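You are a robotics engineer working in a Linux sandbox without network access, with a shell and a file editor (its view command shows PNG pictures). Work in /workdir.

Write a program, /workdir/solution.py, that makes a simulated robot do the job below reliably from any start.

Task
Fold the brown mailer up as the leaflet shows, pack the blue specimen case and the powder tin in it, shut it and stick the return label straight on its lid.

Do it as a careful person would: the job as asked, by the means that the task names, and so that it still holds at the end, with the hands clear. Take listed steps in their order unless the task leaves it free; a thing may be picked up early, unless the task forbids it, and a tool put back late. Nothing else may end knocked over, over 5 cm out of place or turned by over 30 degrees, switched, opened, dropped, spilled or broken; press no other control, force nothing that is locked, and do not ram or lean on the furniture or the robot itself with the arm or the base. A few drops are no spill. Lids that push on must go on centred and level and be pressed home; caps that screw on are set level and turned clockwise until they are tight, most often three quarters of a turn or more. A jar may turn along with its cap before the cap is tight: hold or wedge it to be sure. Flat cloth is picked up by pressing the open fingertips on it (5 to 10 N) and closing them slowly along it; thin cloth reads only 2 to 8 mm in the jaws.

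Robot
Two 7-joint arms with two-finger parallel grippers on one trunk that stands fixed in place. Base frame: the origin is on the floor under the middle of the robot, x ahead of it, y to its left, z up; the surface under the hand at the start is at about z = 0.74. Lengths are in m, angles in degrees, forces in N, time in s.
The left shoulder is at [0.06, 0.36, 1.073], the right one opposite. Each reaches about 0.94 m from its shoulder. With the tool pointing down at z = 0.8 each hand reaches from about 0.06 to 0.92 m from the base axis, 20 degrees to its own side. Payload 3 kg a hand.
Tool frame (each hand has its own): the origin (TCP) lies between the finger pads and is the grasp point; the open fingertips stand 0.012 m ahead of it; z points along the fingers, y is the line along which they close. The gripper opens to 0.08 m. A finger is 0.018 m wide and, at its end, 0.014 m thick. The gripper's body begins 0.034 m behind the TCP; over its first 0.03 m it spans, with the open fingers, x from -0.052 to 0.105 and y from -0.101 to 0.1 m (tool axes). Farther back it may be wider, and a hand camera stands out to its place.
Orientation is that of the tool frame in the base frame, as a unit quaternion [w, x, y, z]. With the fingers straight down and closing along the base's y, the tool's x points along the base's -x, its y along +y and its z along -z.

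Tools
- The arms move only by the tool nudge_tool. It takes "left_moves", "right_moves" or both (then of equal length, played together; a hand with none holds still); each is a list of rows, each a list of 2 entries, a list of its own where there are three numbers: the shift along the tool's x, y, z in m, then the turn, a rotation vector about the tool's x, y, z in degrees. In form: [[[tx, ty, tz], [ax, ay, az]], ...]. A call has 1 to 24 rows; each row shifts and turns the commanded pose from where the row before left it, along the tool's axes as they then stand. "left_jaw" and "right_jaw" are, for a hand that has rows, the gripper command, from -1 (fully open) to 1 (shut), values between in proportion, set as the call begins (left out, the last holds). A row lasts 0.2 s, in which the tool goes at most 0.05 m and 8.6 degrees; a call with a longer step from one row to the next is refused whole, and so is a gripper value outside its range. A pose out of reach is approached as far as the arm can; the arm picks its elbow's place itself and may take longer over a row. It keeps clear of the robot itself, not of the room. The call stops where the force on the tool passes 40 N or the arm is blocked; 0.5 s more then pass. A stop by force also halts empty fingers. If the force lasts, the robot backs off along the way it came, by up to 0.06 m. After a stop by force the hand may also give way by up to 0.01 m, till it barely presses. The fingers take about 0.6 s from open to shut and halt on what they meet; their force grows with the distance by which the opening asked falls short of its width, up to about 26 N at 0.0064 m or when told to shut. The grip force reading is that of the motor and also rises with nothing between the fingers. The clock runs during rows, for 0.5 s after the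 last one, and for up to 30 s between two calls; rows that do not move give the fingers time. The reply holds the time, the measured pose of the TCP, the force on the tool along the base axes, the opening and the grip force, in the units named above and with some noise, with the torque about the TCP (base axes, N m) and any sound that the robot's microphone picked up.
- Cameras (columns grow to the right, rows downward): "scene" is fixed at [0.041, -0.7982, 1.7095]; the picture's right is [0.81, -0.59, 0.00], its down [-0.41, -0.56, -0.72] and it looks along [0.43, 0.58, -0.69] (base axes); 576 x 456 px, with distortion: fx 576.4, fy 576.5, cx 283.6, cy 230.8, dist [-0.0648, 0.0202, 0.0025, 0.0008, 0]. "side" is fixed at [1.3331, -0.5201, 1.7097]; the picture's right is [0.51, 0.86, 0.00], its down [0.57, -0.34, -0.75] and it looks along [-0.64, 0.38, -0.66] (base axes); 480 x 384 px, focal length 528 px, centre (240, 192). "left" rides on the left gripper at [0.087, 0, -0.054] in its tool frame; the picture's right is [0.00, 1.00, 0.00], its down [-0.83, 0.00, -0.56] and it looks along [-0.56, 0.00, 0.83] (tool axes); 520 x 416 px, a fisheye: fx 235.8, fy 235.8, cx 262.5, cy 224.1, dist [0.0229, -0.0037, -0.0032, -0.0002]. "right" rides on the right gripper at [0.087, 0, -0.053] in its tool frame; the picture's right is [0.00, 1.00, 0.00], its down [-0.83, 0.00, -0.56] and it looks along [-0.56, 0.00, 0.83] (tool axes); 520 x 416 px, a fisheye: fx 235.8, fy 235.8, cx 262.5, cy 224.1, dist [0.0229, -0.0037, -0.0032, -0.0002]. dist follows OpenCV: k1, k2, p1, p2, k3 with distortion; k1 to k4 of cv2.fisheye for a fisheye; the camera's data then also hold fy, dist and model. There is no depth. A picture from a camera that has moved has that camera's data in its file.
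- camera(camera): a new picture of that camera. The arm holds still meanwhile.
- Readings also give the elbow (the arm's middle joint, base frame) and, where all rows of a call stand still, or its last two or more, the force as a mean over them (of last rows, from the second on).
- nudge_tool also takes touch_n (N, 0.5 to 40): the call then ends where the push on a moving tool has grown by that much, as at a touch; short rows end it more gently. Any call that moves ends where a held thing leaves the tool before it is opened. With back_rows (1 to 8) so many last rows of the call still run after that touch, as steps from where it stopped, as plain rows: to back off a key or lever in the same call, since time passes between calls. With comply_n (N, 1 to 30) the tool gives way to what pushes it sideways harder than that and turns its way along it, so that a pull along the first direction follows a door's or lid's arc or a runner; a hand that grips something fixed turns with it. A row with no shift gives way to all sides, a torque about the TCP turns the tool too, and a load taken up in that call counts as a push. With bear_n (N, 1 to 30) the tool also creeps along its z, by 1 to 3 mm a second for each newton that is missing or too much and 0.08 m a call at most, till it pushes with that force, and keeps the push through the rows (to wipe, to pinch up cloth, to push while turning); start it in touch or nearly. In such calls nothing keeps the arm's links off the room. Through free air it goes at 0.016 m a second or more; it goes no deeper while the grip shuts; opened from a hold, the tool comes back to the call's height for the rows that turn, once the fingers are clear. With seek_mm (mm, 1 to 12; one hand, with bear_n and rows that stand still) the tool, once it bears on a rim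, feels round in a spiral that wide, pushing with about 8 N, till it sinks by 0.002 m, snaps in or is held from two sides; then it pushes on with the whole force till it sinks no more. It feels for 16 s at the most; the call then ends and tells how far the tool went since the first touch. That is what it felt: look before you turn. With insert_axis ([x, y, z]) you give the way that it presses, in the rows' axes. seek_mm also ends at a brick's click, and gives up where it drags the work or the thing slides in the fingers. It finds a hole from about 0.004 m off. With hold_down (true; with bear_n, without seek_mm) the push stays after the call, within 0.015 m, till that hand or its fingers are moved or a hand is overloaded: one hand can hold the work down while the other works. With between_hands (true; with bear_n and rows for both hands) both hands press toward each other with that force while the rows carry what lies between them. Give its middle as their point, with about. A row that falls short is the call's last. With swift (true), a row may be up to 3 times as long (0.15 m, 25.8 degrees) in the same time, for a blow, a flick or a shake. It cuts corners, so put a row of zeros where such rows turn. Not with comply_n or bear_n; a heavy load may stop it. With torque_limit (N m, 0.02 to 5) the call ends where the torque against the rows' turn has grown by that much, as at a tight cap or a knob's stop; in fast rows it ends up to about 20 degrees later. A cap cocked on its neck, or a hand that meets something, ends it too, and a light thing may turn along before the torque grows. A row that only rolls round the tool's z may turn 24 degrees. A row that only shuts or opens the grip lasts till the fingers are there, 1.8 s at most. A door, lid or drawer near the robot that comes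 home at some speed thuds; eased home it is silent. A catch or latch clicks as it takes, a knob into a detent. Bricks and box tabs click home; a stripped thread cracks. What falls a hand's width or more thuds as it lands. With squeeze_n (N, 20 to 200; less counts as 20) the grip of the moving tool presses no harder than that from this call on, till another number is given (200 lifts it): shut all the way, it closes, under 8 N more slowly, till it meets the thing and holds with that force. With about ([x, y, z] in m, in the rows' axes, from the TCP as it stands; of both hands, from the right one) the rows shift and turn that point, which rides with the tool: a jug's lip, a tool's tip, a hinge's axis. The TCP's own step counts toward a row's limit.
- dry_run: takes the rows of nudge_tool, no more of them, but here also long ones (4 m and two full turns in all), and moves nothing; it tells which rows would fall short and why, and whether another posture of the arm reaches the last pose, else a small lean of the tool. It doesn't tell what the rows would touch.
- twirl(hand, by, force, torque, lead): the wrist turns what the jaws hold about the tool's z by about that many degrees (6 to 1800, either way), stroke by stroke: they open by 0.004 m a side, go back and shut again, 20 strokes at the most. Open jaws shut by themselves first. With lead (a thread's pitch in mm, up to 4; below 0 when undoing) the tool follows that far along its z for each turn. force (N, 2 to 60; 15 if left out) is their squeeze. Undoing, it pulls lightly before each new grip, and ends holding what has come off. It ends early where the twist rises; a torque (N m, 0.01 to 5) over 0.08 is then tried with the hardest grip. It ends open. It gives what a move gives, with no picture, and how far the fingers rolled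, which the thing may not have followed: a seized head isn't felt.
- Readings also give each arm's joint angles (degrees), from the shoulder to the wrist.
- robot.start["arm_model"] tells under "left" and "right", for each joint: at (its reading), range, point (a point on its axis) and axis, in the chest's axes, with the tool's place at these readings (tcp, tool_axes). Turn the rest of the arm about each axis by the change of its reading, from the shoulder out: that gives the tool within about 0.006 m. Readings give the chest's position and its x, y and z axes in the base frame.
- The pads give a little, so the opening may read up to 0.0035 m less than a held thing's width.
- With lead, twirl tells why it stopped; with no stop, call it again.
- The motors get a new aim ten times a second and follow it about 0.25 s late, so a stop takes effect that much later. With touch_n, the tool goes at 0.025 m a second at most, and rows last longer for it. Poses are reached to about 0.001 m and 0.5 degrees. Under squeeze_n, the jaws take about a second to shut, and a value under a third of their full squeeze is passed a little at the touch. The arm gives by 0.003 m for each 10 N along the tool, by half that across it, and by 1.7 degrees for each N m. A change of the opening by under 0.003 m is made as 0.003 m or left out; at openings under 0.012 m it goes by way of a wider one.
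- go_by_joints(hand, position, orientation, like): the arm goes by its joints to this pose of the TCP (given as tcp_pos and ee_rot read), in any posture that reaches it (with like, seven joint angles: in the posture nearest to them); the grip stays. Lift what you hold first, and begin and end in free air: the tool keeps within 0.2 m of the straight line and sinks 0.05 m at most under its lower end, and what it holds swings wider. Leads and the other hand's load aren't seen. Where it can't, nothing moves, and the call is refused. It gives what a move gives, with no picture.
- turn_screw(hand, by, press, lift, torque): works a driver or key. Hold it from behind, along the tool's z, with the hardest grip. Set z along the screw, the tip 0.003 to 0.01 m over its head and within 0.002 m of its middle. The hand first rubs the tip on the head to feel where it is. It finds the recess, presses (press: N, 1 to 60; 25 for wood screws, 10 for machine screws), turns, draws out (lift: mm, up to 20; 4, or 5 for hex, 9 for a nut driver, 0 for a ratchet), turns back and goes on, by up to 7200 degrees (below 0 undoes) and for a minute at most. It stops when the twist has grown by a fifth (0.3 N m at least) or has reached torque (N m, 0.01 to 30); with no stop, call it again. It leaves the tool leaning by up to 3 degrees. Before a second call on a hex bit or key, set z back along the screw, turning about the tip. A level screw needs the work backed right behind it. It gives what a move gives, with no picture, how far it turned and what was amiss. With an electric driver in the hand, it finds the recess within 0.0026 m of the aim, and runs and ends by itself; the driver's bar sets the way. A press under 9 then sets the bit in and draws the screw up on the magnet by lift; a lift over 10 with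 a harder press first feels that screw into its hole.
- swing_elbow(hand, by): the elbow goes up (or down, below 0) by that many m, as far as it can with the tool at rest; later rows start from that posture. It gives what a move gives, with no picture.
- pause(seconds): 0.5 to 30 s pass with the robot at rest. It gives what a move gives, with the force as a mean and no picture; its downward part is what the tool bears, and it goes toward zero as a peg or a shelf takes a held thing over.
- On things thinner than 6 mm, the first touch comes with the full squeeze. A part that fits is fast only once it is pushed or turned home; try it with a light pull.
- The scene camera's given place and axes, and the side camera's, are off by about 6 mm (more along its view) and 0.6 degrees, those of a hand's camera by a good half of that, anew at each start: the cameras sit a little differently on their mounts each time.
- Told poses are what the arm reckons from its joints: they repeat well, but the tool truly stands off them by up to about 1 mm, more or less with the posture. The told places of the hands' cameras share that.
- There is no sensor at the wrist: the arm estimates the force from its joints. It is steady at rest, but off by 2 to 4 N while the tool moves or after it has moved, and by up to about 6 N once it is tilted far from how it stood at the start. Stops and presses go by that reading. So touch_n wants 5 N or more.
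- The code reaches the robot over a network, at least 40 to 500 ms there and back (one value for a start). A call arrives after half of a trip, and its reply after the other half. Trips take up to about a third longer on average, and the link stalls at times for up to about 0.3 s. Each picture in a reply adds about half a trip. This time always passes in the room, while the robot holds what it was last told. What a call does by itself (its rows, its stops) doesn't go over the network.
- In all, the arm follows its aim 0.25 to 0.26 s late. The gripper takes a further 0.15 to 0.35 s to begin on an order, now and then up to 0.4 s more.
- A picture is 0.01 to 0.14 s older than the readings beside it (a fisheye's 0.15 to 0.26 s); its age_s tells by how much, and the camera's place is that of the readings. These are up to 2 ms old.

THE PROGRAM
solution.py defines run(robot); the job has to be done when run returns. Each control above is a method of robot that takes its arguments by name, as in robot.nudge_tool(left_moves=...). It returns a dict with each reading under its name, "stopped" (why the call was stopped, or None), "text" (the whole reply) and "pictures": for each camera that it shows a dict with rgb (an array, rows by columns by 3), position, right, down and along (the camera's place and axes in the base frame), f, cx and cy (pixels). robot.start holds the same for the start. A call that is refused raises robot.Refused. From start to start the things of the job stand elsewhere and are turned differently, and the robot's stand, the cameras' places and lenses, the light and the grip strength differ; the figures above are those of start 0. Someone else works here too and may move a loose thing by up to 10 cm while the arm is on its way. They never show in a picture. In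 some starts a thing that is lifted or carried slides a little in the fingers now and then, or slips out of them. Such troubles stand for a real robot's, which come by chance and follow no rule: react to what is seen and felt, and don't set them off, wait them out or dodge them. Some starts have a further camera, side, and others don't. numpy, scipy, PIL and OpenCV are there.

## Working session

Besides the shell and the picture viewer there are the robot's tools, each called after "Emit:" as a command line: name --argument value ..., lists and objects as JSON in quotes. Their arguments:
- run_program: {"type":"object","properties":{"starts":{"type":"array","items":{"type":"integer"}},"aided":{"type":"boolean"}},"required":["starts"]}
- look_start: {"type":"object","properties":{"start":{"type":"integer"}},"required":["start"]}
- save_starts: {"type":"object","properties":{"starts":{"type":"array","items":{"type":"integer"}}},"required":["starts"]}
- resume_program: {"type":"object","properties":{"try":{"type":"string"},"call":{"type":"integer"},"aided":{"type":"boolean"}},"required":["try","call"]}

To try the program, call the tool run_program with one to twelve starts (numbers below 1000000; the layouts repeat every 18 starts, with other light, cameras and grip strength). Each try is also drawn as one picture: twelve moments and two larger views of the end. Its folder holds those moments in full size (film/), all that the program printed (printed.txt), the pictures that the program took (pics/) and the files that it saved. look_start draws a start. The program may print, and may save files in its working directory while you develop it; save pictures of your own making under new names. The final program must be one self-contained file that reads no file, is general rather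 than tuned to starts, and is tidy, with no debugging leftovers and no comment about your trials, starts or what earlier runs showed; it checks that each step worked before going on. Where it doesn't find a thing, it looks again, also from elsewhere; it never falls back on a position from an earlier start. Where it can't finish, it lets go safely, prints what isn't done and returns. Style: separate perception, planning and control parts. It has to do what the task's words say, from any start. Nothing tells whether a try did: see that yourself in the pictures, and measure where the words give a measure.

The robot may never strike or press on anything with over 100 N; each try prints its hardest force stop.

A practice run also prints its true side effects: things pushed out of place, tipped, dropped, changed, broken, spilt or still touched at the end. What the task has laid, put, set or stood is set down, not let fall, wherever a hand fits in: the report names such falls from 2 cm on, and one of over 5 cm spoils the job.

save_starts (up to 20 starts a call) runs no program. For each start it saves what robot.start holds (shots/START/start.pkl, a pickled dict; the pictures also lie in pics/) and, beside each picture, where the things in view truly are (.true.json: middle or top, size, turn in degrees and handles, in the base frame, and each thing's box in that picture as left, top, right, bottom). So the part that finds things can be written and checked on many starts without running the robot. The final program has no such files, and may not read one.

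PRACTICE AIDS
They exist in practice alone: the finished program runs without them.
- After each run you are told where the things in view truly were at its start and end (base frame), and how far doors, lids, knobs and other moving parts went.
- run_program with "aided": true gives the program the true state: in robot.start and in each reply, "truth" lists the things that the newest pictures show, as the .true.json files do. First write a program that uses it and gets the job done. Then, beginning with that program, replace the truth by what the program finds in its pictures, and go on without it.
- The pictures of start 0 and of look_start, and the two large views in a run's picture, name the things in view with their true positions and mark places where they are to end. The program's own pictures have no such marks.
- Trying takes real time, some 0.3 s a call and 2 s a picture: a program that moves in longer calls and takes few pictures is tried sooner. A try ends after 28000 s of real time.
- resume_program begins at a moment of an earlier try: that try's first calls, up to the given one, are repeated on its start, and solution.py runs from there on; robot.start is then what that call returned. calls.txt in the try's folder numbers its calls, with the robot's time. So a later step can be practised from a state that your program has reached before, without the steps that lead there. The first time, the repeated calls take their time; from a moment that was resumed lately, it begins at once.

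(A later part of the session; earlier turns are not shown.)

```bash
cd /workdir; cat dev/p_see.py; cat dev/aid.py; cat b.sh lt.sh
```

```text
# Perception

class View:
    """A hand camera's picture. `mount` is how far the camera sits off its told place and axes."""

    def __init__(self, picture, hand_pose, side, mount):
        self.picture, self.side, self.mount = picture, side, mount
        self.told = np.array(picture['position']), np.array([picture[key] for key in ('right', 'down', 'along')])
        self.colour = np.log(cv2.GaussianBlur(picture['rgb'].astype(np.float32), (0, 0), 0.8) + 10)
        rays = self.pixel_rays()
        self.clear = self.clear_of_hand(rays, *hand_pose)
        self.outside = self.card_distance(rays)

    def camera(self, mount=None):
        mount = self.mount if mount is None else mount
        place, axes = self.told
        return place + mount[:3] @ axes / 1000, cv2.Rodrigues(np.radians(mount[3:]))[0] @ axes

    def bent(self, angle):
        return angle * (1 + sum(k * angle ** (2 * n + 2) for n, k in enumerate(self.picture['dist'])))

    def project(self, points, mount=None):
        place, axes = self.camera(mount)
        x, y, z = np.moveaxis((points - place) @ axes.T, -1, 0)
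        radius = np.hypot(x, y) + 1e-9
        scale = self.bent(np.arctan2(radius, z)) / radius
        lens = self.picture
        return np.stack([lens['cx'] + lens['f'] * x * scale, lens['cy'] + lens['fy'] * y * scale], axis=-1)

    def pixel_rays(self):
        lens = self.picture
        rows, columns = np.indices(lens['rgb'].shape[:2])
        x, y = (columns - lens['cx']) / lens['f'], (rows - lens['cy']) / lens['fy']
        radius = np.hypot(x, y) + 1e-9
        angles = np.linspace(0, 1.3, 100)
        angle = np.interp(radius, self.bent(angles), angles)
        return np.dstack([x * np.sin(angle) / radius, y * np.sin(angle) / radius, np.cos(angle)]) @ self.told[1]

    def clear_of_hand(self, rays, tcp, tool):
        """The pixels inside the lens's circle that the open hand does not cover."""
        eye, along = (self.told[0] - tcp) @ tool * 1000, rays @ tool
        _, y, z = np.moveaxis(eye + along * ((12 - eye[0]) / np.minimum(along[..., :1], -1e-6)), -1, 0)
        covered = (z < -27) | ((z < 19) & (abs(y) > 24) & (abs(y) < 90))
        return ~covered & (rays @ self.told[1][2] > cos(61))

    def card_distance(self, rays):
        """For each pixel, how many pixels it lies outside the brown card; below 0 inside."""
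        red, green, blue = np.moveaxis(self.colour, -1, 0)
        brown = red - green - 0.15 * (green - blue)
        eye = self.told[0]
        x, y, _ = np.moveaxis(eye + rays * (TABLE - eye[2]) / np.minimum(rays[..., 2:], -1e-6), -1, 0)
        table = self.clear & (x > 0.38) & (x < 0.8) & (abs(y) < 0.6)
        table &= green > np.percentile(green[table], 80) - 0.4
        brown -= np.percentile(brown[table], 25)
        card = cv2.resize(brown, None, fx=2, fy=2, interpolation=cv2.INTER_LINEAR) > 0.052
        card = cv2.morphologyEx(card.astype(np.uint8), cv2.MORPH_CLOSE, np.ones((3, 3), np.uint8))
        card = cv2.morphologyEx(card, cv2.MORPH_OPEN, cv2.getStructuringElement(cv2.MORPH_ELLIPSE, (9, 9)))
        outside, inside = (cv2.distanceTransform(mask, cv2.DIST_L2, 5) for mask in (1 - card, card))
        return cv2.resize((outside - inside + card - 0.5) / 2, None, fx=0.5, fy=0.5, interpolation=cv2.INTER_AREA)

    def sees(self, points):
        columns, rows = np.moveaxis(self.project(points), -1, 0)
        return ndimage.map_coordinates(self.clear, [rows, columns], order=0)

    def off_card(self, points, mount=None):
        columns, rows = np.moveaxis(self.project(points, mount), -1, 0)
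        return ndimage.map_coordinates(self.outside, [rows, columns], order=1, mode='nearest')

    def colours(self, points):
        return cv2.remap(self.colour, self.project(points).astype(np.float32), None, cv2.INTER_LINEAR)


def grid(frame, u_range, v_range, step):
    """Points over a frame's plane, as a picture whose rows run along u and columns along v."""
    u, v = np.meshgrid(np.arange(*u_range, step), np.arange(*v_range, step), indexing='ij')
    return frame.points(np.dstack([u, v, 0 * u]))


def best_match(field, templates):
    """(score, row, column, key) of the template's middle where it suits the field best."""
    results = []
    for key, template in templates.items():
        rows, columns = (size // 2 for size in template.shape[:2])
        padded = cv2.copyMakeBorder(field.astype(np.float32), rows, rows, columns, columns, cv2.BORDER_CONSTANT)
        _, score, _, (column, row) = cv2.minMaxLoc(cv2.matchTemplate(padded, template.astype(np.float32), cv2.TM_CCORR))
        results.append((score, row, column, key))
    return max(results)


def search_blank(views):
    """The rough state of the flat blank, wherever it lies within reach."""
    step, reach = 5, 60
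    u_range, v_range = (250, 830), (-500, 560)
    points = grid(Frame(0, 0, z=2), u_range, v_range, step)
    field = np.clip(sum(np.where(view.sees(points), -np.sign(view.off_card(points)), 0) for view in views), -1, 1)
    templates = {}
    for yaw in range(-90, 91, 3):
        shape = np.zeros((2 * reach + 1, 2 * reach + 1), np.uint8)
        for corners in mailer_corners({'x': 0, 'y': 0, 'yaw': yaw}):
            cv2.fillConvexPoly(shape, np.int32(np.round(corners[::2, 1::-1] * 1000 / step + reach)), 1)
        templates[yaw] = (2.0 * shape - cv2.dilate(shape, np.ones((11, 11), np.uint8))) / shape.sum()
    _, row, column, yaw = best_match(field, templates)
    return {'x': u_range[0] + step * row, 'y': v_range[0] + step * column, 'yaw': yaw}


def silhouette(view, corners):
    """Points on the visible outline of the panels, as weights on all their corners."""
    eye = view.camera()[0]
    everything = np.vstack(corners)
    ahead = everything.mean(axis=0) - eye
    axes = Rotation.align_vectors([(0, 0, 1)], [ahead])[0].as_matrix()
    seen = (everything - eye) @ axes.T
    flat = seen[:, :2] / np.maximum(seen[:, 2:], 0.01)
    hulls, weights, probes, first = [], [], [], 0
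    for panel in corners:
        ring = first + cv2.convexHull(flat[first:first + len(panel)].astype(np.float32), returnPoints=False)[:, 0]
        first += len(panel)
        along = flat[np.roll(ring, -1)] - flat[ring]
        outward = along[:, ::-1] * (1, -1) / (np.linalg.norm(along, axis=1, keepdims=True) + 1e-12)
        hulls.append((outward, np.sum(outward * flat[ring], axis=1)))
        for a, b, normal in zip(ring, np.roll(ring, -1), outward):
            count = round(np.linalg.norm(flat[a] - flat[b]) / 0.022)
            for t in (np.arange(count) + 0.5) / max(count, 1):
                weight = np.zeros(len(everything))
                weight[[a, b]] = 1 - t, t
                point = weight @ seen
                weights.append(weight)
                probes.append([point[:2] / point[2] + normal * out for out in (0.002, 0.016)])
    weights, probes = np.array(weights), np.array(probes)
    hidden = np.any([np.all(probes @ outward.T < offset, axis=-1) for outward, offset in hulls], axis=(0, 2))
    return weights[~hidden & view.sees(weights @ everything)]


def search_mailer(view, state, count=3):
    """The states, shifted and turned from this one, whose outline lies best on the card's edge."""
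    shifts = grid(ROOM, (-120, 121), (-120, 121), 8).reshape(-1, 1, 3) - ROOM.origin
    results = []
    for yaw in state['yaw'] + np.arange(-36, 37, 4):
        corners = mailer_corners({**state, 'yaw': yaw})
        points = silhouette(view, corners) @ np.vstack(corners) + shifts
        costs = np.where(view.sees(points), np.minimum(abs(view.off_card(points)), 12), 8).mean(axis=1)
        dx, dy, _ = shifts[costs.argmin(), 0] * 1000
        results.append((costs.min(), state['x'] + dx, state['y'] + dy, yaw))
    return [{**state, 'x': x, 'y': y, 'yaw': yaw} for _, x, y, yaw in sorted(results)[:count]]


def fit_mailer(views, guess, spread, calibrate=False):
    """Fits the mailer's outline to the card in the views.

    `spread` names what may change, with the size of its doubt. With `calibrate` the cameras' mounts are fitted too.
    Gives the state and the share of the outline that lies on an edge of the card.
    """
    names = list(spread)
    sides = sorted({view.side for view in views}) if calibrate else []
    prior = np.array([guess.get(name, 0) for name in names] + [0] * 6 * len(sides) + [0], float)
    doubt = np.array([spread[name] for name in names] + [3, 3, 6, 0.4, 0.4, 0.4] * len(sides) + [0.3], float)

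    def unpacked(values):
        return {**guess, **dict(zip(names, values))}, dict(zip(sides, values[len(names):-1].reshape(-1, 6)))

    def misses(values, outlines):
        state, mounts = unpacked(values)
        corners = np.vstack(mailer_corners(state))
        return np.concatenate([view.off_card(outline @ corners, mounts.get(view.side))
                               for view, outline in zip(views, outlines)]) - values[-1]

    values = prior.copy()
    for scale in (10, 6, 3, 2, 1, 0.7):
        corners = mailer_corners(unpacked(values)[0])
        outlines = [silhouette(view, corners) for view in views]
        for _ in range(3):
            miss = misses(values, outlines)
            slopes = np.column_stack([(misses(values + nudge, outlines) - miss) / 0.05 for nudge in np.diag(doubt * 0.05)])
            weighted = slopes.T * 0.3 / (scale ** 2 + miss ** 2)
            values -= doubt * np.linalg.solve(weighted @ slopes + np.eye(len(values)), weighted @ miss + (values - prior) / doubt)
    return *unpacked(values), np.mean(abs(misses(values, outlines)) < 1.5)


def find_mailer(views, guess):
    """The state of the mailer and how well it agrees with the views; it may have been moved since the guess."""
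    spread = {**{name: 10 for name in PANELS if guess.get(name)}, 'x': 15, 'y': 15, 'yaw': 6}
    fits = [fit_mailer(views, guess, spread)]
    if fits[0][2] < 0.75:
        fits += [fit_mailer(views, state, spread) for state in search_mailer(views[-1], guess)]
    state, _, agreement = max(fits, key=lambda fit: fit[2])
    return state, agreement


def find_table_edge(views):
    """A frame on the table's near edge, with u pointing onto the table; None if the edge is not in view."""
    marks = []
    for view in views:
        points = grid(ROOM, (220, 480), (-500, 500), 2)
        light = cv2.blur(view.colours(points)[..., 0], (5, 1))
        steps = np.where(view.sees(points[2:]) & view.sees(points[:-2]), light[2:] - light[:-2], 0)
        marks += [ROOM.local(points[row + 1, column])[:2] for column, row in enumerate(steps.argmax(axis=0))
                  if steps[row, column] > 0.12]
    x, y = np.reshape(marks, (-1, 2)).T
    lines = [(abs(x - slope * y - offset) < 3) for slope in np.arange(-0.2, 0.2, 0.01) for offset in range(220, 480, 2)]
    on_line = max(lines, key=np.count_nonzero)
    if np.count_nonzero(on_line) < 100:
        return None
    slope, offset = np.polyfit(y[on_line], x[on_line], 1)
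    return Frame(offset, 0, -math.degrees(math.atan(slope)))


def edge_directions(view, points):
    """How each edge runs in the picture at these points, as a doubled angle, so that light and shade don't matter."""
    colours = view.colours(points)
    green = colours[..., 1:2]
    colours = cv2.GaussianBlur(np.dstack([green, 1.5 * (colours[..., 2:] - green)]), (0, 0), 0.8)
    rise = np.gradient(colours, axis=0) + 1j * np.gradient(colours, axis=1)
    doubled = np.sum(rise ** 2, axis=2) / (np.sum(abs(rise) ** 2, axis=2) + 0.012 ** 2) * view.sees(points)
    return np.dstack([doubled.real, doubled.imag])


def outline_template(outline, yaw, step):
    corners = np.array(outline) @ turn('z', yaw)[:2, :2].T / step
    reach = int(abs(corners).max()) + 3
    template = np.zeros((2 * reach + 1, 2 * reach + 1), complex)
    count = 0
    for a, b in zip(corners, np.roll(corners, -1, axis=0)):
        along = complex(*(b - a))
        for place in np.linspace(a, b, round(3 * abs(along)), endpoint=False) + reach:
            (row, column), (down, right) = place.astype(int), place % 1
            template[row:row + 2, column:column + 2] -= np.outer((1 - down, down), (1 - right, right)) * (along / abs(along)) ** 2
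            count += 1
    return np.dstack([template.real, template.imag]) / count


def find_outline(views, outline, plane, u_range, v_range, yaws, step=1.0):
    """(score, u, v, yaw) of a flat outline in the plane of a frame; the score is 1 if all of it shows clearly."""
    margin = np.linalg.norm(outline, axis=1).max() + 4
    u_range, v_range = ((low - margin, high + margin) for low, high in (u_range, v_range))
    points = grid(plane, u_range, v_range, step)
    templates = {yaw: outline_template(outline, yaw, step) for yaw in yaws}
    score, row, column, yaw = max(best_match(edge_directions(view, points), templates) for view in views)
    return score, u_range[0] + step * row, v_range[0] + step * column, yaw


def find_thing(views, name, around, reach):
    """The frame of the case, the tin or the label within `reach` (along x, y) of a place; None if it doesn't show."""
    outline, height, yaws = THINGS[name]
    plane = Frame(*around, z=height)
    score, u, v, yaw = find_outline(views, outline, plane, *[(-r, r) for r in reach], yaws, 2)
    fine = np.arange(-3, 4) + yaw if len(yaws) > 1 else yaws
    _, u, v, yaw = find_outline(views, outline, plane, (u - 4, u + 4), (v - 4, v + 4), fine)
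    return Frame(around[0] + u, around[1] + v, yaw) if score > 0.6 else None


import pickle as _pk, time as _time, builtins as _b
_LOCAL=[False]
def print(*a):
    if _LOCAL[0]: _b.print(*a)
    else:
        with open('log.txt','a') as f: _b.print(*a,file=f)
def _names(T):
    return {t['name'].replace('brown mailer ','').replace('lid wing','wing').replace('tuck flap','flap'):t for t in T}
def _tstate(T):
    T=_names(T); S={k:t['now'] for k,t in T.items() if 'now' in t}
    m=T.get('brown mailer'); l=T.get('left outer wall'); r=T.get('right outer wall')
    if m: S.update(x=m['centre'][0]*1e3,y=m['centre'][1]*1e3,yaw=m['yaw']+90,tilt=m['tilt'])
    if l and r:
        d=np.array(l['pivot'])-r['pivot']; c=(np.array(l['pivot'])+r['pivot'])*500; S.update(yaw=np.degrees(np.arctan2(-d[0],d[1])),x=(c[0]*2+S.get('x',c[0]))/3,y=(c[1]*2+S.get('y',c[1]))/3)
    return S,T
_short=lambda k:''.join(w[0] for w in k.split())
def _mark(self,tag,**kw):
    r=self.rig.robot
    if type(r).__name__=='Sim':
        r.report(tag)
        for k in VIEWS: r.shot(tag,**{**k,**kw})
    else:
        L=self.rig.last; S,T=_tstate(L.get('truth',[]))
        print('%-8s t%.0f c%d'%(tag,L['clock'],_N[0]),'%.0f %.0f %.1f'%tuple(S.get(k,0) for k in ('x','y','yaw')),'tilt',S.get('tilt'),' '.join('%s=%.0f'%(_short(k),a) for k,a in S.items() if k in PANELS and abs(a)>2.5),'F',*[np.round(h.force).astype(int) for h in (self.left,self.right)],'w %.1f %.1f'%(self.left.width,self.right.width),'z %.1f %.1f'%tuple(ROOM.local(h.tip)[2] for h in (self.left,self.right)),*['%s %s %s %s'%(k[-5:],np.round(self.box.local(T[k]['centre'])),T[k]['yaw'],T[k]['tilt']) for k in ('return label','blue specimen case','powder tin') if k in T and abs(self.box.local(T[k]['centre'])[1])<130])
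        if tag in JT: print('    J',*[np.round(L[h+'_joint angles']).astype(int) for h in ('left','right')])
JT=('grip','hold','trouble')
_K=[0]; _N=[0]
def _seen(self,tag,views,guess,q):
    S,T=_tstate(self.rig.last.get('truth',[])); _K[0]+=1
    if type(self.rig.robot).__name__!='Sim':
        _pk.dump(dict(tag=tag,views=[(v.picture,v.pose,v.side,v.mount.copy()) for v in views],guess=guess,state=dict(self.state),truth=S,things=T,site=self.site and (self.site.x,self.site.y)),open('look%02d.pkl'%_K[0],'wb'))
    if guess is not None:
        print(' SEEN %d %s q=%.2f'%(_K[0],tag,q),'err %.1f %.1f %.1f'%tuple(self.state[k]-S.get(k,self.state[k]) for k in ('x','y','yaw')),' '.join('%s=%.0f/%.0f'%(_short(k),a,S.get(k,-99)) for k,a in self.state.items() if k in PANELS))
        if tag=='survey': print('  mounts',[np.round(h.mount,1).tolist() for h in (self.left,self.right)])
    elif tag in self.things and self.things[tag]:
        t=[t for k,t in T.items() if k.endswith(tag)]; f=self.things[tag]
        if t: print(' SEEN %d %s err %.1f %.1f yaw %.0f/%.0f'%(_K[0],tag,f.x-t[0]['centre'][0]*1e3,f.y-t[0]['centre'][1]*1e3,f.yaw,t[0]['yaw']))
VIEWS=[]
Job.mark=_mark; Job.seen=_seen
_vi=View.__init__
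def _vi2(self,picture,pose,*a): _vi(self,picture,pose,*a); self.pose=pose
View.__init__=_vi2
_call=Rig.call
def _call2(self,tool,**k):
    _N[0]+=1; q0=[self.last.get(h+'_joint angles') for h in ('left','right')]; r=_call(self,tool,**k)
    if not _LOCAL[0] and tool!='camera':
        with open('moves.pkl','ab') as f: _pk.dump(dict(n=_N[0],tool=tool,k=k,q0=q0,r={a:b for a,b in r.items() if a not in ('pictures','truth')}),f)
    for l in r['text'].split('\n'):
        if l.strip() and not l.startswith(('left_','right_','left joints','right joints','taken','clock','chest','stopped','picture','Picture')): print('   *',tool[:5],l[:170])
    if r['stopped'] and 'as much as' not in r['stopped']: print('   STOP',r['stopped'][:170])
    return r
Rig.call=_call2
ALL="survey;take_front_wall;back_wall;front_wall;hold_front(-1);ears(1);tuck(1);let_go(-1);hold_front(1);ears(-1);tuck(-1);lift_side(-1,8);let_go(1);hold_front(-1,0,35,50,2);brace;let_go(-1);roll_side(-1);unbrace;hold_front(-1,35,60,53,2);lift_side(1,0);roll_side(1);let_go(-1);pack('case',29);pack('tin',-29);locate(1);hold_side(1);wing(-1);leave(1);flap;wing(1);leave(1);locate(1);hold_side(1);leave(-1);shut;leave(1);take_label;stick_label;rub_label".split(';')
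def _steps(txt):
    out=[]
    for s in txt.split(';'):
        if re.fullmatch(r'\d*:\d*',s): a,b=s.split(':'); out+=list(enumerate(ALL))[int(a or 0):int(b or 99)]
        else: out.append((-1,s))
    return out
def _dump(j):
    f=lambda a:a and (round(a.x,1),round(a.y,1),round(float(a.yaw),1))
    return repr(dict(state={k:round(float(v),1) for k,v in j.state.items()},things={k:f(v) for k,v in j.things.items()},site=f(j.site),edge=f(getattr(j,"edge",None)),mounts=[np.round(h.mount,2).tolist() for h in (j.left,j.right)],loaded=[h.loaded for h in (j.left,j.right)],n=_N[0])).replace('np.float64','').replace('np.int64','')
def _undump(j,D):
    j.state=D['state']; j.things={k:Frame(*v) for k,v in D['things'].items()}; j.site=Frame(*D['site']); j.edge=Frame(*D['edge']); _N[0]=D['n']
    for h,m,l in zip((j.left,j.right),D['mounts'],D['loaded']): h.mount[:]=m; h.loaded=l
#!/bin/bash
# b.sh 'a:b;step' [RUN STEP] : aided build; with RUN STEP the job state after that step of that run is restored (prints the call to resume from)
cd /workdir
D=None
if [ -n "$2" ]; then D=$(grep "^$3 " runs/$2*/states.txt | tail -1 | cut -d' ' -f2-); echo "$D" | grep -o "'n': [0-9]*"; fi
(cat dev/p_geo.py dev/p_see.py dev/p_ctl.py dev/p_job.py dev/aid.py dev/exp.py; cat <<EOT


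def run(robot):
    j=Job(robot); D=$D
    if D: _undump(j,D)
    try:
        for i,s in _steps("""$1"""):
            print('==',i,s)
            if '=' in s and '(' not in s.split('=')[0]: exec(s)
            else: eval('j.'+s+('' if '(' in s else '()'))
            open('states.txt','a').write('%d %s\n'%(i,_dump(j)))
    except Trouble as e:
        j.mark('trouble'); print('TROUBLE',e,j.rig.last['left_joint angles'],j.rig.last['right_joint angles']); _b.print('TROUBLE',i,s,str(e)[:100])
EOT
) > solution.py
#!/bin/bash
cd /workdir; python3 dev/lt.py "$@" 2>&1 | cut -c1-210
```

```bash
cd /workdir; cat dev/sim.py dev/lt.py dev/kin.py dev/fk2.py dev/mv.py
```

```text
"""Local stand-in for the robot: my own rough model of mailer and hands."""
import os,warnings; os.environ['MUJOCO_GL']='disable'
import numpy as np, mujoco, cv2, copy, pickle
from scipy.spatial.transform import Rotation as Rot
from kin import Arm,S as S0
import geo
def mir(P,su=1,sv=1): return [(su*u,sv*v) for u,v in P]
EAR=[(55.5,85),(113.5,85),(111.5,108),(99,132),(60,132),(55.5,128)]
WING=[(118,76.8),(120,88),(126,100),(136,112),(149,123),(161,131),(191,131),(208,76.8)]
PAN={'base':(None,None,None,[(-51.5,-88.3),(51.5,-88.3),(51.5,88.3),(-51.5,88.3)],0),
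 'front wall':('base',(-51.5,0),(0,1),[(-51.5,-85),(-114.3,-85),(-114.3,85),(-51.5,85)],170),
 'back wall':('base',(51.5,0),(0,-1),[(51.5,-85),(114.3,-85),(114.3,85),(51.5,85)],170),
 'lid':('back wall',(114.3,0),(0,-1),[(114.3,-77.5),(214.3,-77.5),(214.3,77.5),(114.3,77.5)],155),
 'tuck flap':('lid',(214.3,0),(0,-1),[(214.3,-71),(255,-71),(268,-58),(268,58),(255,71),(214.3,71)],142)}
for n,s in (('left',1),('right',-1)):
    PAN[n+' front ear']=('front wall',(-84,85*s),(s,0),mir(EAR,-1,s),58)
    PAN[n+' back ear']=('back wall',(84,85*s),(s,0),mir(EAR,1,s),58)
    PAN[n+' lid wing']=('lid',(163,76.8*s),(s,0),mir(WING,1,s),90)
    PAN[n+' outer wall']=('base',(0,88.3*s),(s,0),mir([(-53,88.3),(53,88.3),(53,151.4),(-53,151.4)],1,s),106)
    PAN[n+' wall top']=(n+' outer wall',(0,151.4*s),(s,0),mir([(-49,151.4),(49,151.4),(49,158.1),(-49,158.1)],1,s),98)
    PAN[n+' inner wall']=(n+' wall top',(0,158.1*s),(s,0),mir([(-49,158.1),(49,158.1),(46.5,219.2),(-46.5,219.2)],1,s),98)
def f(*a): return ' '.join('%.6g'%x for x in a)
DOWN=np.array([[-1.,0,0],[0,1,0],[0,0,-1]])
class Refused(Exception): pass
class Sim:
    Refused=Refused
    def __init__(s,x=.535,y=-.007,yaw=-3,keep=.56,k=.16,gam=1,edge=.365,mu=.65,mut=.45,feeder=(.574,-.346,4),case=(.519,.277,-102),tin=(.634,.325),log=True,seed=0,noise=.0004):
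        s.keep=keep; s.log=log; s.rng=np.random.default_rng(seed); s.noise=noise; s.edge=edge
        A='';
        def body(n):
            nonlocal A
            par,piv,ax,P,L=PAN[n]; P=np.array(P)/1e3
            A+=f'<mesh name="{n}" vertex="{f(*[c for u,v in P for z in (-.0015,.0015) for c in (u,v,z)])}"/>'
            if par is None: t=f'<body name="{n}" pos="{f(x,y,.7415)}" euler="0 0 {yaw}"><freejoint/>'
            else:
                kk=k*(L/170)**gam
                t=f'<body name="{n}"><joint name="{n}" pos="{f(piv[0]/1e3,piv[1]/1e3,0)}" axis="{f(*ax,0)}" stiffness="{kk}" damping="{kk*.02}" frictionloss="{kk*.04}" armature="2e-5" range="-70 175" solreflimit=".004 1" solimplimit=".99 .999 .001"/>'
            t+=f'<geom name="{n}" type="mesh" mesh="{n}" density="170" friction=".62" rgba=".75 .58 .36 1"/>'
            if 'inner' in n: t+=f'<site name="{n}" pos="{f(0,.2192*np.sign(P[0,1]),0)}"/>'
            if par is None: t+=''.join(f'<site name="slot {m}" pos="{f(0,.0816*q,.0019)}"/>' for m,q in (('left',1),('right',-1)))
            return t+''.join(body(c) for c in PAN if PAN[c][0]==n)+'</body>'
        B=body('base'); H=''; E=''; U=''
        def box(n,a,b,c,col='.9 .9 .9 1',ex=''): return f'<geom name="{n}" type="box" pos="{f(*[(p[0]+p[1])/2e3 for p in (a,b,c)])}" size="{f(*[abs(p[0]-p[1])/2e3 for p in (a,b,c)])}" rgba="{col}" {ex}/>'
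        def hull(n,secs):
            nonlocal A
            A+=f'<mesh name="{n}" vertex="{f(*[c/1e3 for z,x0,x1,y0,y1 in secs for xx in (x0,x1) for yy in (y0,y1) for c in (xx,yy,z)])}"/>'
        hull('hb',[(-34,-19,19,-100,100),(-50,-26,26,-102,102),(-100,-31,31,-100,100),(-110,-31,31,-45,45)])
        hull('f1',[(12.2,-8,8,2,13),(11.2,-9,9,2,14),(-36,-10.5,10.5,3,26)]); hull('f-1',[(12.2,-8,8,-2,-13),(11.2,-9,9,-2,-14),(-36,-10.5,10.5,-3,-26)])
        for h,col in (('left','.6 .8 1 1'),('right','.7 .8 .7 1')):
            ex='mass="0" friction=".4"'
            H+=f'<body name="{h}" gravcomp="1"><inertial pos="0 0 0" mass="3" diaginertia=".02 .02 .02"/>'+''.join(f'<joint name="{h}{i}" type="slide" axis="{a}" damping="250"/>' for i,a in enumerate(('1 0 0','0 1 0','0 0 1')))+f'<joint name="{h}r" type="ball" damping="1.6"/>'
            H+=f'<geom name="{h} body" type="mesh" mesh="hb" rgba="{col}" {ex}/>'+box(h+' block',(-53,-25),(-17,17),(-45,-83),'.2 .2 .2 1',ex)+box(h+' cam',(80,114),(-15,15),(-50,-83),'.3 .3 .3 1',ex)+box(h+' bracket',(25,90),(-12,12),(-68,-83),'.3 .3 .3 1',ex)
            H+=f'<geom name="{h} link7" type="cylinder" size=".045 .04" pos="0 0 -.15" rgba="{col}" {ex}/><geom name="{h} link6" type="cylinder" size=".055 .06" pos="0 0 -.25" rgba="{col}" {ex}/>'
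            for q in (1,-1):
                H+=f'<body name="{h} f{q}" gravcomp="1"><joint name="{h} f{q}" type="slide" axis="0 {q} 0" range="0 .04" damping="60" armature=".2"/><geom name="{h} finger{q}" type="mesh" mesh="f{q}" mass=".05" friction="{mu}" rgba=".35 .35 .4 1"/>'+''.join(f'<geom name="{h} finger{q}#{a}{c}" type="sphere" size=".002" pos="{a*.007} {q*.002} {.002+c*.008}" mass="0" friction="{mu}" rgba=".3 .3 .3 1"/>' for a in (-1,0,1) for c in (-1,0,1))+'</body>'
            H+='</body>'; E+=f'<joint joint1="{h} f1" joint2="{h} f-1" solref=".004 1" solimp=".99 .999 .001"/><connect name="tab {h}" site1="{h} inner wall" site2="slot {h}" active="false" solref=".01 1"/>'
            U+=f'<exclude body1="{h} f1" body2="{h} f-1"/><exclude body1="{h} outer wall" body2="{h} inner wall"/>'
        xml=f'''<mujoco><option timestep=".001" integrator="implicitfast" cone="elliptic" impratio="10" noslip_iterations="3"><flag multiccd="enable"/></option>
<default><geom solref=".004 1" solimp=".98 .998 .0005"/></default><asset>{A}</asset><worldbody>
{box('table',(edge*1e3,1300),(-900,900),(700,740),'.8 .79 .68 1',f'friction="{mut}" priority="1"')}
<geom name="feeder" type="box" size=".059 .06 .0375" pos="{f(feeder[0],feeder[1],.7775)}" euler="0 0 {feeder[2]}" rgba=".25 .25 .3 1"/>
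<geom name="label" type="box" size=".04 .03 .0003" pos="{f(feeder[0]-.043*np.cos(np.radians(feeder[2])),feeder[1]-.043*np.sin(np.radians(feeder[2])),.8155)}" euler="0 0 {feeder[2]}" rgba="1 1 1 1" contype="0" conaffinity="0"/>
<geom name="leaflet" type="box" size=".002 .21 .15" pos="{edge+.52} {y} .876" euler="0 25 0" rgba="1 1 1 1"/>
<body name="blue specimen case" pos="{f(case[0],case[1],.749)}" euler="0 0 {case[2]}"><freejoint/><geom name="case" type="box" size=".038 .024 .009" mass=".04" friction=".45" rgba=".1 .3 .9 1"/></body>
<body name="powder tin" pos="{f(tin[0],tin[1],.749)}"><freejoint/><geom name="tin" type="cylinder" size=".0245 .009" mass=".04" friction=".45" rgba=".5 .5 .52 1"/></body>
{B}{H}</worldbody><equality>{E}</equality><contact>{U}</contact></mujoco>'''
        s.m=m=mujoco.MjModel.from_xml_string(xml); s.d=d=mujoco.MjData(m)
        s.J=[n for n in PAN if n!='base']; s.qa=np.array([m.joint(n).qposadr[0] for n in s.J])
        s.keep=np.array([keep*(.94 if n=='back wall' else 1) for n in s.J])
        s.h={}; s.rest=np.zeros(len(s.J))
        for h,p in (('left',(.5916,.3554,1.0518)),('right',(.516,-.1548,1.0747))):
            j=m.joint(h+'0'); o=dict(q=j.qposadr[0],v=j.dofadr[0],p=np.array(p),R=DOWN.copy(),w=.08,wc=.08,F=np.zeros(3),hold=None,sq=26.)
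            d.qpos[o['q']:o['q']+3]=p; d.qpos[o['q']+3:o['q']+7]=[0,0,1,0]; d.qpos[o['q']+7:o['q']+9]=.04; s.h[h]=o
        s.gn=[m.geom(i).name for i in range(m.ngeom)]; s.hits={}; s.frames=[]; s.calls=0; s.sound=''
        s.arm={h:Arm(h) for h in s.h}; s.near={}; s.traj=[]; s.step=0
        for h in s.h: s.h[h]['j']=s.arm[h].at.copy()
        mujoco.mj_forward(m,d); s.start=s.reply(None); s.start['pictures']={h:s.picture(h) for h in s.h}
    def picture(s,h):
        p,R=s.pose(h); c=dict(S0['pictures'][h]); c.update(position=p+R@(.087,0,-.054),right=R[:,1],down=R@(-.827,0,-.562),along=R@(-.562,0,.827))
        jj,ii=np.meshgrid(np.arange(520),np.arange(416)); true=dict(c,position=p+R@(.089,-.002,-.050))
        D=geo.rays(true,np.c_[jj.ravel(),ii.ravel()]); o=true['position']; Z=np.full(len(D),9.); im=np.full((len(D),3),.25)
        if not hasattr(s,'H'): s.hulls()
        for i,(V,T,N) in enumerate(s.H):
            if '#' in s.gn[i] or s.gn[i] in (h+' cam',h+' bracket',h+' link7',h+' link6'): continue
            Q=s.d.geom_xmat[i].reshape(3,3); W=V@Q.T+s.d.geom_xpos[i]-o; N=np.unique(np.round(N,5),axis=0)@Q.T; off=(W@N.T).max(0)
            cc=W.mean(0); r=np.linalg.norm(W-cc,axis=1).max(); L=np.linalg.norm(cc); k=np.nonzero(D@cc>np.sqrt(L*L-r*r))[0] if L>r else np.arange(len(D))
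            dn=D[k]@N.T; t=off/np.where(abs(dn)<1e-9,1e-9,dn); t0=np.where(dn<0,t,-9); a=t0.argmax(1); t0=t0.max(1); ok=(t0<np.where(dn>=0,t,9).min(1))&(t0>0)&(t0<Z[k])
            Z[k[ok]]=t0[ok]; im[k[ok]]=s.m.geom_rgba[i,:3]*(.62+.38*(N[a[ok]]@(-.4,-.3,.85)))[:,None]
        im=cv2.GaussianBlur(im.reshape(416,520,3),(0,0),.8)*255; c['rgb']=(im+s.rng.normal(0,1.5,im.shape)).clip(0,255).astype(np.uint8); return c
    def kin(s):
        s.traj.append((s.step,[(*s.pose(h),s.d.qpos[s.h[h]['q']+7]) for h in s.h]))
        for h,o in s.h.items():
            o['j'],e,P=s.arm[h].ik(o['p'],o['R'],o['j'],it=4,null=.06); o['P']=P
            if e>2: o['j'],e,P=s.arm[h].ik(o['p'],o['R'],o['j'],it=25,null=.1)
            if e>2 and e>s.near.get(h+' IK',(0,))[0]: s.near[h+' IK']=(round(e),np.round(o['j']).astype(int).tolist())
        g=lambda n:s.m.geom(n).id
        for h in s.h:
            for a in ('body','block','cam','finger1','finger-1','link7','link6'):
                for b in ('feeder','label','leaflet','case','tin','table'):
                    if 'finger' in a and b=='table': continue
                    dist=mujoco.mj_geomDistance(s.m,s.d,g(h+' '+a),g(b),.012,None) or 1
                    if dist<.012: k=h[0]+a[:6]+'~'+b; s.near[k]=min(s.near.get(k,99),round(dist*1e3))
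    def state(s): return pickle.dumps((s.d.qpos.copy(),s.d.qvel.copy(),s.rest.copy(),s.d.eq_active.copy(),s.h,s.d.time))
    def restore(s,b):
        s.d.qpos[:],s.d.qvel[:],s.rest[:],s.d.eq_active[:],s.h,s.d.time=pickle.loads(b); mujoco.mj_forward(s.m,s.d); s.start=s.reply(None)
    def pose(s,h):
        o=s.h[h]; R=np.zeros(9); mujoco.mju_quat2Mat(R,s.d.qpos[o['q']+3:o['q']+7]); return s.d.qpos[o['q']:o['q']+3].copy(),R.reshape(3,3)
    def tick(s,vel={}):
        m,d=s.m,s.d; dt=.004
        for h,o in s.h.items():
            v,w=vel.get(h,(np.zeros(3),np.zeros(3)))
            if o['hold'] is not None and h not in vel:
                ax,n=o['hold']; v=ax*np.clip((n+o['F']@ax)*.002,-.01,.01)
            o['p']=o['p']+v*dt
            if w.any():
                q=np.zeros(4); a=np.linalg.norm(w); mujoco.mju_axisAngle2Quat(q,w/a,a*dt); Q=np.zeros(9); mujoco.mju_quat2Mat(Q,q); o['R']=Q.reshape(3,3)@o['R']
            p,R=s.pose(h); e=o['p']-p; z=R[:,2]; F=6600*e-3300*z*(z@e); D=R.T@o['R']; r=.5*np.array([D[2,1]-D[1,2],D[0,2]-D[2,0],D[1,0]-D[0,1]])
            d.qfrc_applied[o['v']:o['v']+3]=F+250*v; d.qfrc_applied[o['v']+3:o['v']+6]=34*r+1.6*(R.T@w)
            o['F']=.8*o['F']+.2*d.qfrc_constraint[o['v']:o['v']+3]
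            o['wc']+=np.clip(o['w']-o['wc'],-.13*dt,.13*dt)
            d.qfrc_applied[o['v']+6:o['v']+8]=np.clip((o['wc']-d.qpos[o['q']+7]-d.qpos[o['q']+8])*4000,-o['sq'],26)
        q=d.qpos[s.qa]; s.rest=np.minimum(np.maximum(s.rest,np.minimum(q-.227,np.where(q>0,s.keep*q,9))),q+.4)
        e=q-s.rest; m.qpos_spring[s.qa]=q-np.where(e>.227,.227+.04*(e-.227),e)
        mujoco.mj_step(m,d,4)
    def watch(s):
        m,d=s.m,s.d; F=np.zeros(6); acc={}
        for i in range(d.ncon):
            a,b=sorted((s.gn[d.contact.geom1[i]].split('#')[0],s.gn[d.contact.geom2[i]].split('#')[0]))
            if any(k in a+b for k in ('body','block','cam','bracket','link','finger','feeder','leaflet')):
                mujoco.mj_contactForce(m,d,i,F); k=(a+'~'+b).replace('finger-1','f').replace('finger1','f'); acc[k]=acc.get(k,0)+F[0]
        for k,v in acc.items(): s.hits[k]=max(s.hits.get(k,0),v)
        for h in s.h:
            e=m.equality('tab '+h).id
            if not d.eq_active[e] and np.linalg.norm(d.site(h+' inner wall').xpos-d.site('slot '+h).xpos)<.002: d.eq_active[e]=1; s.sound='heard: click'
    def idle(s,t):
        for i in range(int(t/.02)):
            for j in range(5): s.tick()
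            s.watch()
    def nudge_tool(s,left_moves=None,right_moves=None,left_jaw=None,right_jaw=None,touch_n=None,bear_n=None,hold_down=False,insert_axis=None,squeeze_n=None,**kw):
        assert not kw,kw
        mv={h:r for h,r in (('left',left_moves),('right',right_moves)) if r}; stop=None; n=len(list(mv.values())[0]); assert n<=24
        for h,j in (('left',left_jaw),('right',right_jaw)):
            if h in mv:
                s.h[h]['hold']=None
                if j is not None: s.h[h]['w']=.04*(1-j) if j<1 else -.01
                if squeeze_n: s.h[h]['sq']=min(26,squeeze_n)
        F0={h:s.h[h]['F'].copy() for h in mv}; goal={h:(s.h[h]['p'].copy(),s.h[h]['R'].copy()) for h in mv}
        for i in range(n):
            vel={}; T=.2
            for h in mv:
                t,r=np.array(mv[h][i][0],float),np.array(mv[h][i][1],float)
                if np.linalg.norm(t)>.05 or (np.linalg.norm(r)>8.6 and (r[0] or r[1] or abs(r[2])>24)): raise Refused('long row')
                if touch_n: T=max(T,np.ceil(np.linalg.norm(t)/.025/.02)*.02)
                vel[h]=(s.h[h]['R']@t,s.h[h]['R']@np.radians(r))
            for k in range(int(round(T/.02))):
                V={h:(v/T,w/T) for h,(v,w) in vel.items()}
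                if bear_n:
                    for h in mv:
                        o=s.h[h]; ax=o['R']@np.array(insert_axis if insert_axis is not None else (0,0,1.)); miss=bear_n+o['F']@ax
                        V[h]=(V[h][0]+ax*np.clip(miss*.002,-.03,.03),V[h][1])
                for j in range(5): s.tick(V)
                s.watch()
                for h,o in s.h.items():
                    if np.linalg.norm(o['F'])>40: stop=f'stopped in row {i+1} ({h} hand): the force on the tool passed its limit at {np.linalg.norm(o["F"]):.0f} N'
                    elif touch_n and h in mv and np.linalg.norm(o['F']-F0[h])>touch_n: stop=f'stopped in row {i+1} ({h} hand): the force on the tool changed by as much as was asked'
                if stop: break
            s.kin()
            if stop:
                for h in mv: s.h[h]['p'],s.h[h]['R']=s.pose(h)
                break
        if hold_down and not stop:
            for h in mv: o=s.h[h]; o['hold']=(o['R']@np.array(insert_axis if insert_axis is not None else (0,0,1.)),bear_n)
        s.idle(.5); return s.reply(stop)
    def pause(s,seconds): s.idle(min(seconds,1)); return s.reply(None)
    def camera(s,camera): r=s.reply(None); r['pictures']={camera:s.picture(camera)}; return r
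    def truth(s):
        d=s.d; T=[]
        for n,name in (('base','brown mailer'),('blue specimen case',)*2,('powder tin',)*2):
            b=d.body(n); R=b.xmat.reshape(3,3); T.append(dict(name=name,centre=b.xpos.round(4).tolist(),yaw=round(np.degrees(np.arctan2(-R[1,1],-R[0,1])),1) if n=='base' else round(np.degrees(np.arctan2(R[1,0],R[0,0]))),tilt=round(np.degrees(np.arccos(min(1,R[2,2]))),1)))
        for n,q in zip(s.J,s.qa):
            b=d.body(n); R=b.xmat.reshape(3,3); T.append(dict(name='brown mailer '+n,now=round(np.degrees(d.qpos[q]),1),pivot=d.joint(n).xanchor.tolist(),axis=d.joint(n).xaxis.tolist()))
        return T
    def reply(s,stop):
        r=dict(stopped=stop,text=s.sound,clock=s.d.time,pictures={},truth=s.truth()); s.sound=''; s.calls+=1
        for h,o in s.h.items():
            p,R=s.pose(h); r[h+'_tcp_pos']=p.tolist(); r[h+'_ee_rot']=s.d.qpos[o['q']+3:o['q']+7].tolist(); r[h+'_ft_force']=o['F'].round(1).tolist()
            r[h+'_gripper_width']=round(float(s.d.qpos[o['q']+7]+s.d.qpos[o['q']+8]),4); r[h+'_grasp_force']=-s.d.qfrc_applied[o['v']+6]
        return r
    def gap(s):
        a=[i for i,n in enumerate(s.gn) if '#' not in n and n.startswith('left') and not n[5:] in [k[5:] for k in PAN]]; b=[i for i,n in enumerate(s.gn) if '#' not in n and n.startswith('right') and not n[6:] in [k[6:] for k in PAN]]
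        return min(mujoco.mj_geomDistance(s.m,s.d,i,j,.3,None) or 1 for i in a for j in b)
    def report(s,tag=''):
        T=s.truth(); short=lambda k:''.join(w[0] for w in k.split()[2:])
        print('%-10s t%.0f'%(tag,s.d.time),np.round(T[0]['centre'],3),T[0]['yaw'],'tilt',T[0]['tilt'],' '.join('%s=%.0f'%(short(t['name']),t['now']) for t in T[3:] if abs(t['now'])>2.5 and not (s.d.eq_active.all() and abs(t['now']-90)<4 and ('wall' in t['name'] or 'ear' in t['name']))),'gap%.0f'%(s.gap()*1e3))
        if s.hits: print('      ',', '.join('%s %.1f'%(k.replace('left','L').replace('right','R'),v) for k,v in s.hits.items() if v>.05))
        if s.near: print('       NEAR',s.near)
        s.hits={}; s.near={}
    def hulls(s):
        from scipy.spatial import ConvexHull
        m=s.m; s.H=[]
        for i in range(m.ngeom):
            z=m.geom_size[i]; t=m.geom_type[i]
            if t==7: k=m.geom_dataid[i]; V=m.mesh_vert[m.mesh_vertadr[k]:m.mesh_vertadr[k]+m.mesh_vertnum[k]].astype(float)
            elif t in (6,2): z=z if t==6 else z[0]; V=np.array([[x,y,w] for x in (-1,1) for y in (-1,1) for w in (-1,1)])*z
            elif t==6: V=np.array([[x,y,w] for x in (-1,1) for y in (-1,1) for w in (-1,1)])*z
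            else: V=np.array([[z[0]*np.cos(a),z[0]*np.sin(a),w*z[1]] for a in np.arange(12)*np.pi/6 for w in (-1,1)])
            c=ConvexHull(V); s.H.append((V,c.simplices,c.equations[:,:3]))
    def shot(s,tag='',az=-130,el=25,size=.5,at=None,W=320,H=260,hide=('leaflet',)):
        m,d=s.m,s.d; at=d.body('base').xpos+[.02,0,.07] if at is None else np.array(at); a,e=np.radians([az,el])
        n=np.array([np.cos(a)*np.cos(e),np.sin(a)*np.cos(e),np.sin(e)]); r=np.cross([0,0,1],n); r/=np.linalg.norm(r); u=np.cross(n,r)
        if not hasattr(s,'H'): s.hulls()
        Z=np.full((H,W),-9.); g=np.full((H,W),-1); im=np.full((H,W,3),.3); A=np.array([r*W/size,-u*W/size,n]); jj,ii=np.meshgrid(np.arange(W),np.arange(H)); L=np.array([-.4,-.3,.85])
        for i,(V,T,N) in enumerate(s.H):
            if '#' in s.gn[i] or s.gn[i] in hide or (s.gn[i]=='feeder' and el<15): continue
            R=d.geom_xmat[i].reshape(3,3); P=(V@R.T+d.geom_xpos[i]-at)@A.T+[W/2,H/2,0]; N=N@R.T
            for t,nn in zip(T,N):
                if nn@n<1e-3: continue
                Q=P[t]; k=np.zeros((H,W),np.uint8); cv2.fillConvexPoly(k,np.round(Q[:,:2]*16).astype(np.int32),1,8,4); k=k>0
                try: c=np.linalg.solve(np.c_[Q[:,:2],np.ones(3)],Q[:,2])
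                except Exception: continue
                z=np.clip(c[0]*jj[k]+c[1]*ii[k]+c[2],Q[:,2].min(),Q[:,2].max()); w=z>Z[k]; y,x=ii[k][w],jj[k][w]
                Z[y,x]=z[w]; g[y,x]=i; im[y,x]=m.geom_rgba[i,:3]*(.62+.38*(nn@L))
        ed=(g!=np.roll(g,1,0))|(g!=np.roll(g,1,1)); im[ed]*=.45; im=(im*255).clip(0,255).astype(np.uint8)
        cv2.putText(im,tag,(3,12),0,.45,(255,60,60),1); s.frames.append(im)
    def film(s,path='v/a.png',cols=4):
        F=s.frames; F=F+[F[0]*0]*(-len(F)%cols); cv2.imwrite(path,np.vstack([np.hstack(F[i:i+cols]) for i in range(0,len(F),cols)])[:,:,::-1])
"""local test: python3 dev/lt.py LAYOUT FROM|- 'a:b;step' [views] [k=v ...]   (state saved under each step's index)"""
import sys,time,traceback,pickle; sys.path.insert(0,'dev')
from sim import Sim
from c2 import truth
for n in ('p_geo','p_see','p_ctl','p_job','aid','exp'): exec(compile(open('dev/%s.py'%n).read(),n,'exec'))
_LOCAL[0]=True; n=int(sys.argv[1]); T=truth(n); E=[370,420,370,370,420,370,420,420,370,420,370,470,370,370,370,370,370,370][n]; m=T['brown mailer']; L=T['return label']; a=L['yaw']+90; c=T['blue specimen case']
kw=dict(x=m['centre'][0],y=m['centre'][1],yaw=m['yaw']+90,edge=(E-3)/1e3,feeder=(L['centre'][0]+.043*cos(a),L['centre'][1]+.043*sin(a),a),case=(*c['centre'][:2],c['yaw']),tin=T['powder tin']['centre'][:2]); kw.update({a.split('=')[0]:eval(a.split('=')[1]) for a in sys.argv[5:]})
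r=Sim(**kw); tag='L%d'%n+''.join(sys.argv[5:])
if len(sys.argv)>4: VIEWS[:]=[dict(az=v[0],el=v[1],size=v[2] if len(v)>2 else .5) for v in eval(sys.argv[4])]
if sys.argv[2]!='-': b,D=pickle.load(open('st/'+tag+'_'+sys.argv[2],'rb')); r.restore(b)
j=Job(r)
if sys.argv[2]!='-':
    _undump(j,eval(D))
    for h in r.h: H=j.rig.hand[1 if h=='left' else -1]; H.aim=(r.h[h]['p'].copy(),r.h[h]['R'].copy())
try:
    for i,s in _steps(sys.argv[3]):
        print('==',i,s); r.step=i; eval('j.'+s+('' if '(' in s else '()')); pickle.dump((r.state(),_dump(j)),open('st/%s_%d'%(tag,i),'wb'))
except Trouble as e: print('TROUBLE',e); j.mark('trouble')
if r.frames: r.film()
pickle.dump((r.traj,(j.site.x,j.site.y)),open('st/traj_'+tag,'wb'))
import numpy as np,pickle
from scipy.spatial.transform import Rotation as Rot
S=pickle.load(open('/workdir/shots/0/start.pkl','rb')); AM=S['arm_model']
class Arm:
    def __init__(s,n):
        a=AM[n]; s.at=np.array(a['at'],float); s.ax=np.array(a['axis'],float); s.ax/=np.linalg.norm(s.ax,axis=1)[:,None]; s.pt=np.array(a['point'])+[0,0,1.0732]; s.rg=np.array(a['range'],float)
        s.tcp=np.array(a['tcp'])+[0,0,1.0732]; s.R=np.array(a['tool_axes'])
        s.R=Rot.from_matrix(s.R).as_matrix()
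    def fk(s,q):
        R=np.eye(3); t=np.zeros(3); P=[];A=[]
        for i in range(7):
            P.append(R@s.pt[i]+t); A.append(R@s.ax[i])
            Q=Rot.from_rotvec(s.ax[i]*np.radians(q[i]-s.at[i])).as_matrix()
            t=t+R@(s.pt[i]-Q@s.pt[i]); R=R@Q
        return R@s.tcp+t,R@s.R,np.array(P),np.array(A)
    def ik(s,p,R,q,it=60,null=.05):
        q=np.array(q,float)
        for _ in range(it):
            p0,R0,P,A=s.fk(q); e=np.r_[p-p0,.3*Rot.from_matrix(R@R0.T).as_rotvec()]
            J=np.vstack([np.cross(A,p0-P).T,.3*A.T])
            mid=s.rg.mean(1); half=(s.rg[:,1]-s.rg[:,0])/2; x=(q-mid)/half
            Jp=J.T@np.linalg.inv(J@J.T+1e-5*np.eye(6))
            d=Jp@e+(np.eye(7)-Jp@J)@(-null*x**5)
            d*=min(1,.2/np.abs(d).max()); q=np.clip(q+np.degrees(d),s.rg[:,0],s.rg[:,1])
        p0,R0,P,A=s.fk(q)
        return q,np.linalg.norm(p-p0)*1e3+np.degrees(Rot.from_matrix(R@R0.T).magnitude()),P
if __name__=='__main__':
    print(AM['right'])
import sys; sys.path.insert(0,'/workdir/dev')
from mv import *
def rod(a,t):
    K=np.array([[0,-a[2],a[1]],[a[2],0,-a[0]],[-a[1],a[0],0]]); return np.eye(3)+np.sin(t)*K+(1-np.cos(t))*K@K
def fk(s,q):
    R=np.eye(3); t=np.zeros(3); P=np.empty((7,3));A=np.empty((7,3)); d=np.radians(q-s.at)
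    for i in range(7):
        P[i]=R@s.pt[i]+t; A[i]=R@s.ax[i]; Q=rod(s.ax[i],d[i]); t=t+R@(s.pt[i]-Q@s.pt[i]); R=R@Q
    return R@s.tcp+t,R@s.R,P,A
def rv(D): return .5*np.array([D[2,1]-D[1,2],D[0,2]-D[2,0],D[1,0]-D[0,1]])
def jac(p,P,A): return np.vstack([np.cross(A,p-P).T,A.T])
def cases(pat):
    out=[]
    for m in moves(pat):
        if m['tool']!='nudge_tool' or m['r']['stopped'] or 'short' in m['r']['text'] or 'bear_n' in m['k']: continue
        for i,h in enumerate(('left','right')):
            if h+'_moves' in m['k']: out.append((h,np.array(m['q0'][i]),m['k'][h+'_moves'],np.array(m['r'][h+'_joint angles'])))
    return out
def replay(h,q,rows,pull=None,W=np.ones(7)):
    s=ARM[h]; p,R,_,_=fk(s,q); q=q.copy(); G=[]
    for t,r in rows:
        p=p+R@t; R=R@Rot.from_rotvec(r,degrees=True).as_matrix()
        for it in range(3):
            p0,R0,P,A=fk(s,q); J=jac(p0,P,A)*W; e=np.r_[p-p0,rv(R@R0.T)]; Jp=J.T@np.linalg.inv(J@J.T+1e-6*np.eye(6)); d=Jp@e
            if it==0:
                n=np.linalg.svd(J)[2][-1]
                if pull is not None: d=d+n*(n@pull(s,q))
            q=q+np.degrees(d*W)
    return q
if __name__=='__main__':
    C=cases('runs/046*/moves.pkl'); print(len(C))
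    E=[]
    for h,q0,rows,q1 in C:
        q=replay(h,q0,rows); E.append((swivel(h,q1)-swivel(h,q),swivel(h,q1)-swivel(h,q0),len(rows),swivel(h,q0),*q1))
    E=np.array(E); print(np.percentile(abs(E[:,0]),[25,50,75,90,97]),np.percentile(abs(E[:,1]),[25,50,75,90,97]))
    np.set_printoptions(suppress=True,linewidth=150); print(np.round(E[np.argsort(-abs(E[:,0]))][[0,2,4,6,8,10,13,16,20,25,30,35,40,50,60,70,80,100,120]]).astype(int))
import sys,glob,re; sys.path.insert(0,'/workdir/dev')
from kin import *
def moves(pat):
    out=[]
    for f in sorted(glob.glob(pat)):
        with open(f,'rb') as h:
            while True:
                try: m=pickle.load(h); m['f']=f; out.append(m)
                except EOFError: break
    return out
ARM={h:Arm(h) for h in ('left','right')}
def swivel(h,q):
    P=ARM[h].fk(q)[2]; s,e,w=P[1],P[3],P[5]; n=(w-s)/np.linalg.norm(w-s); up=np.array([0,0,1.])-n[2]*n; up/=np.linalg.norm(up); out=np.cross(up,n)*(1 if h=='left' else -1)
    return np.degrees(np.arctan2((e-s)@out,(e-s)@up))
```

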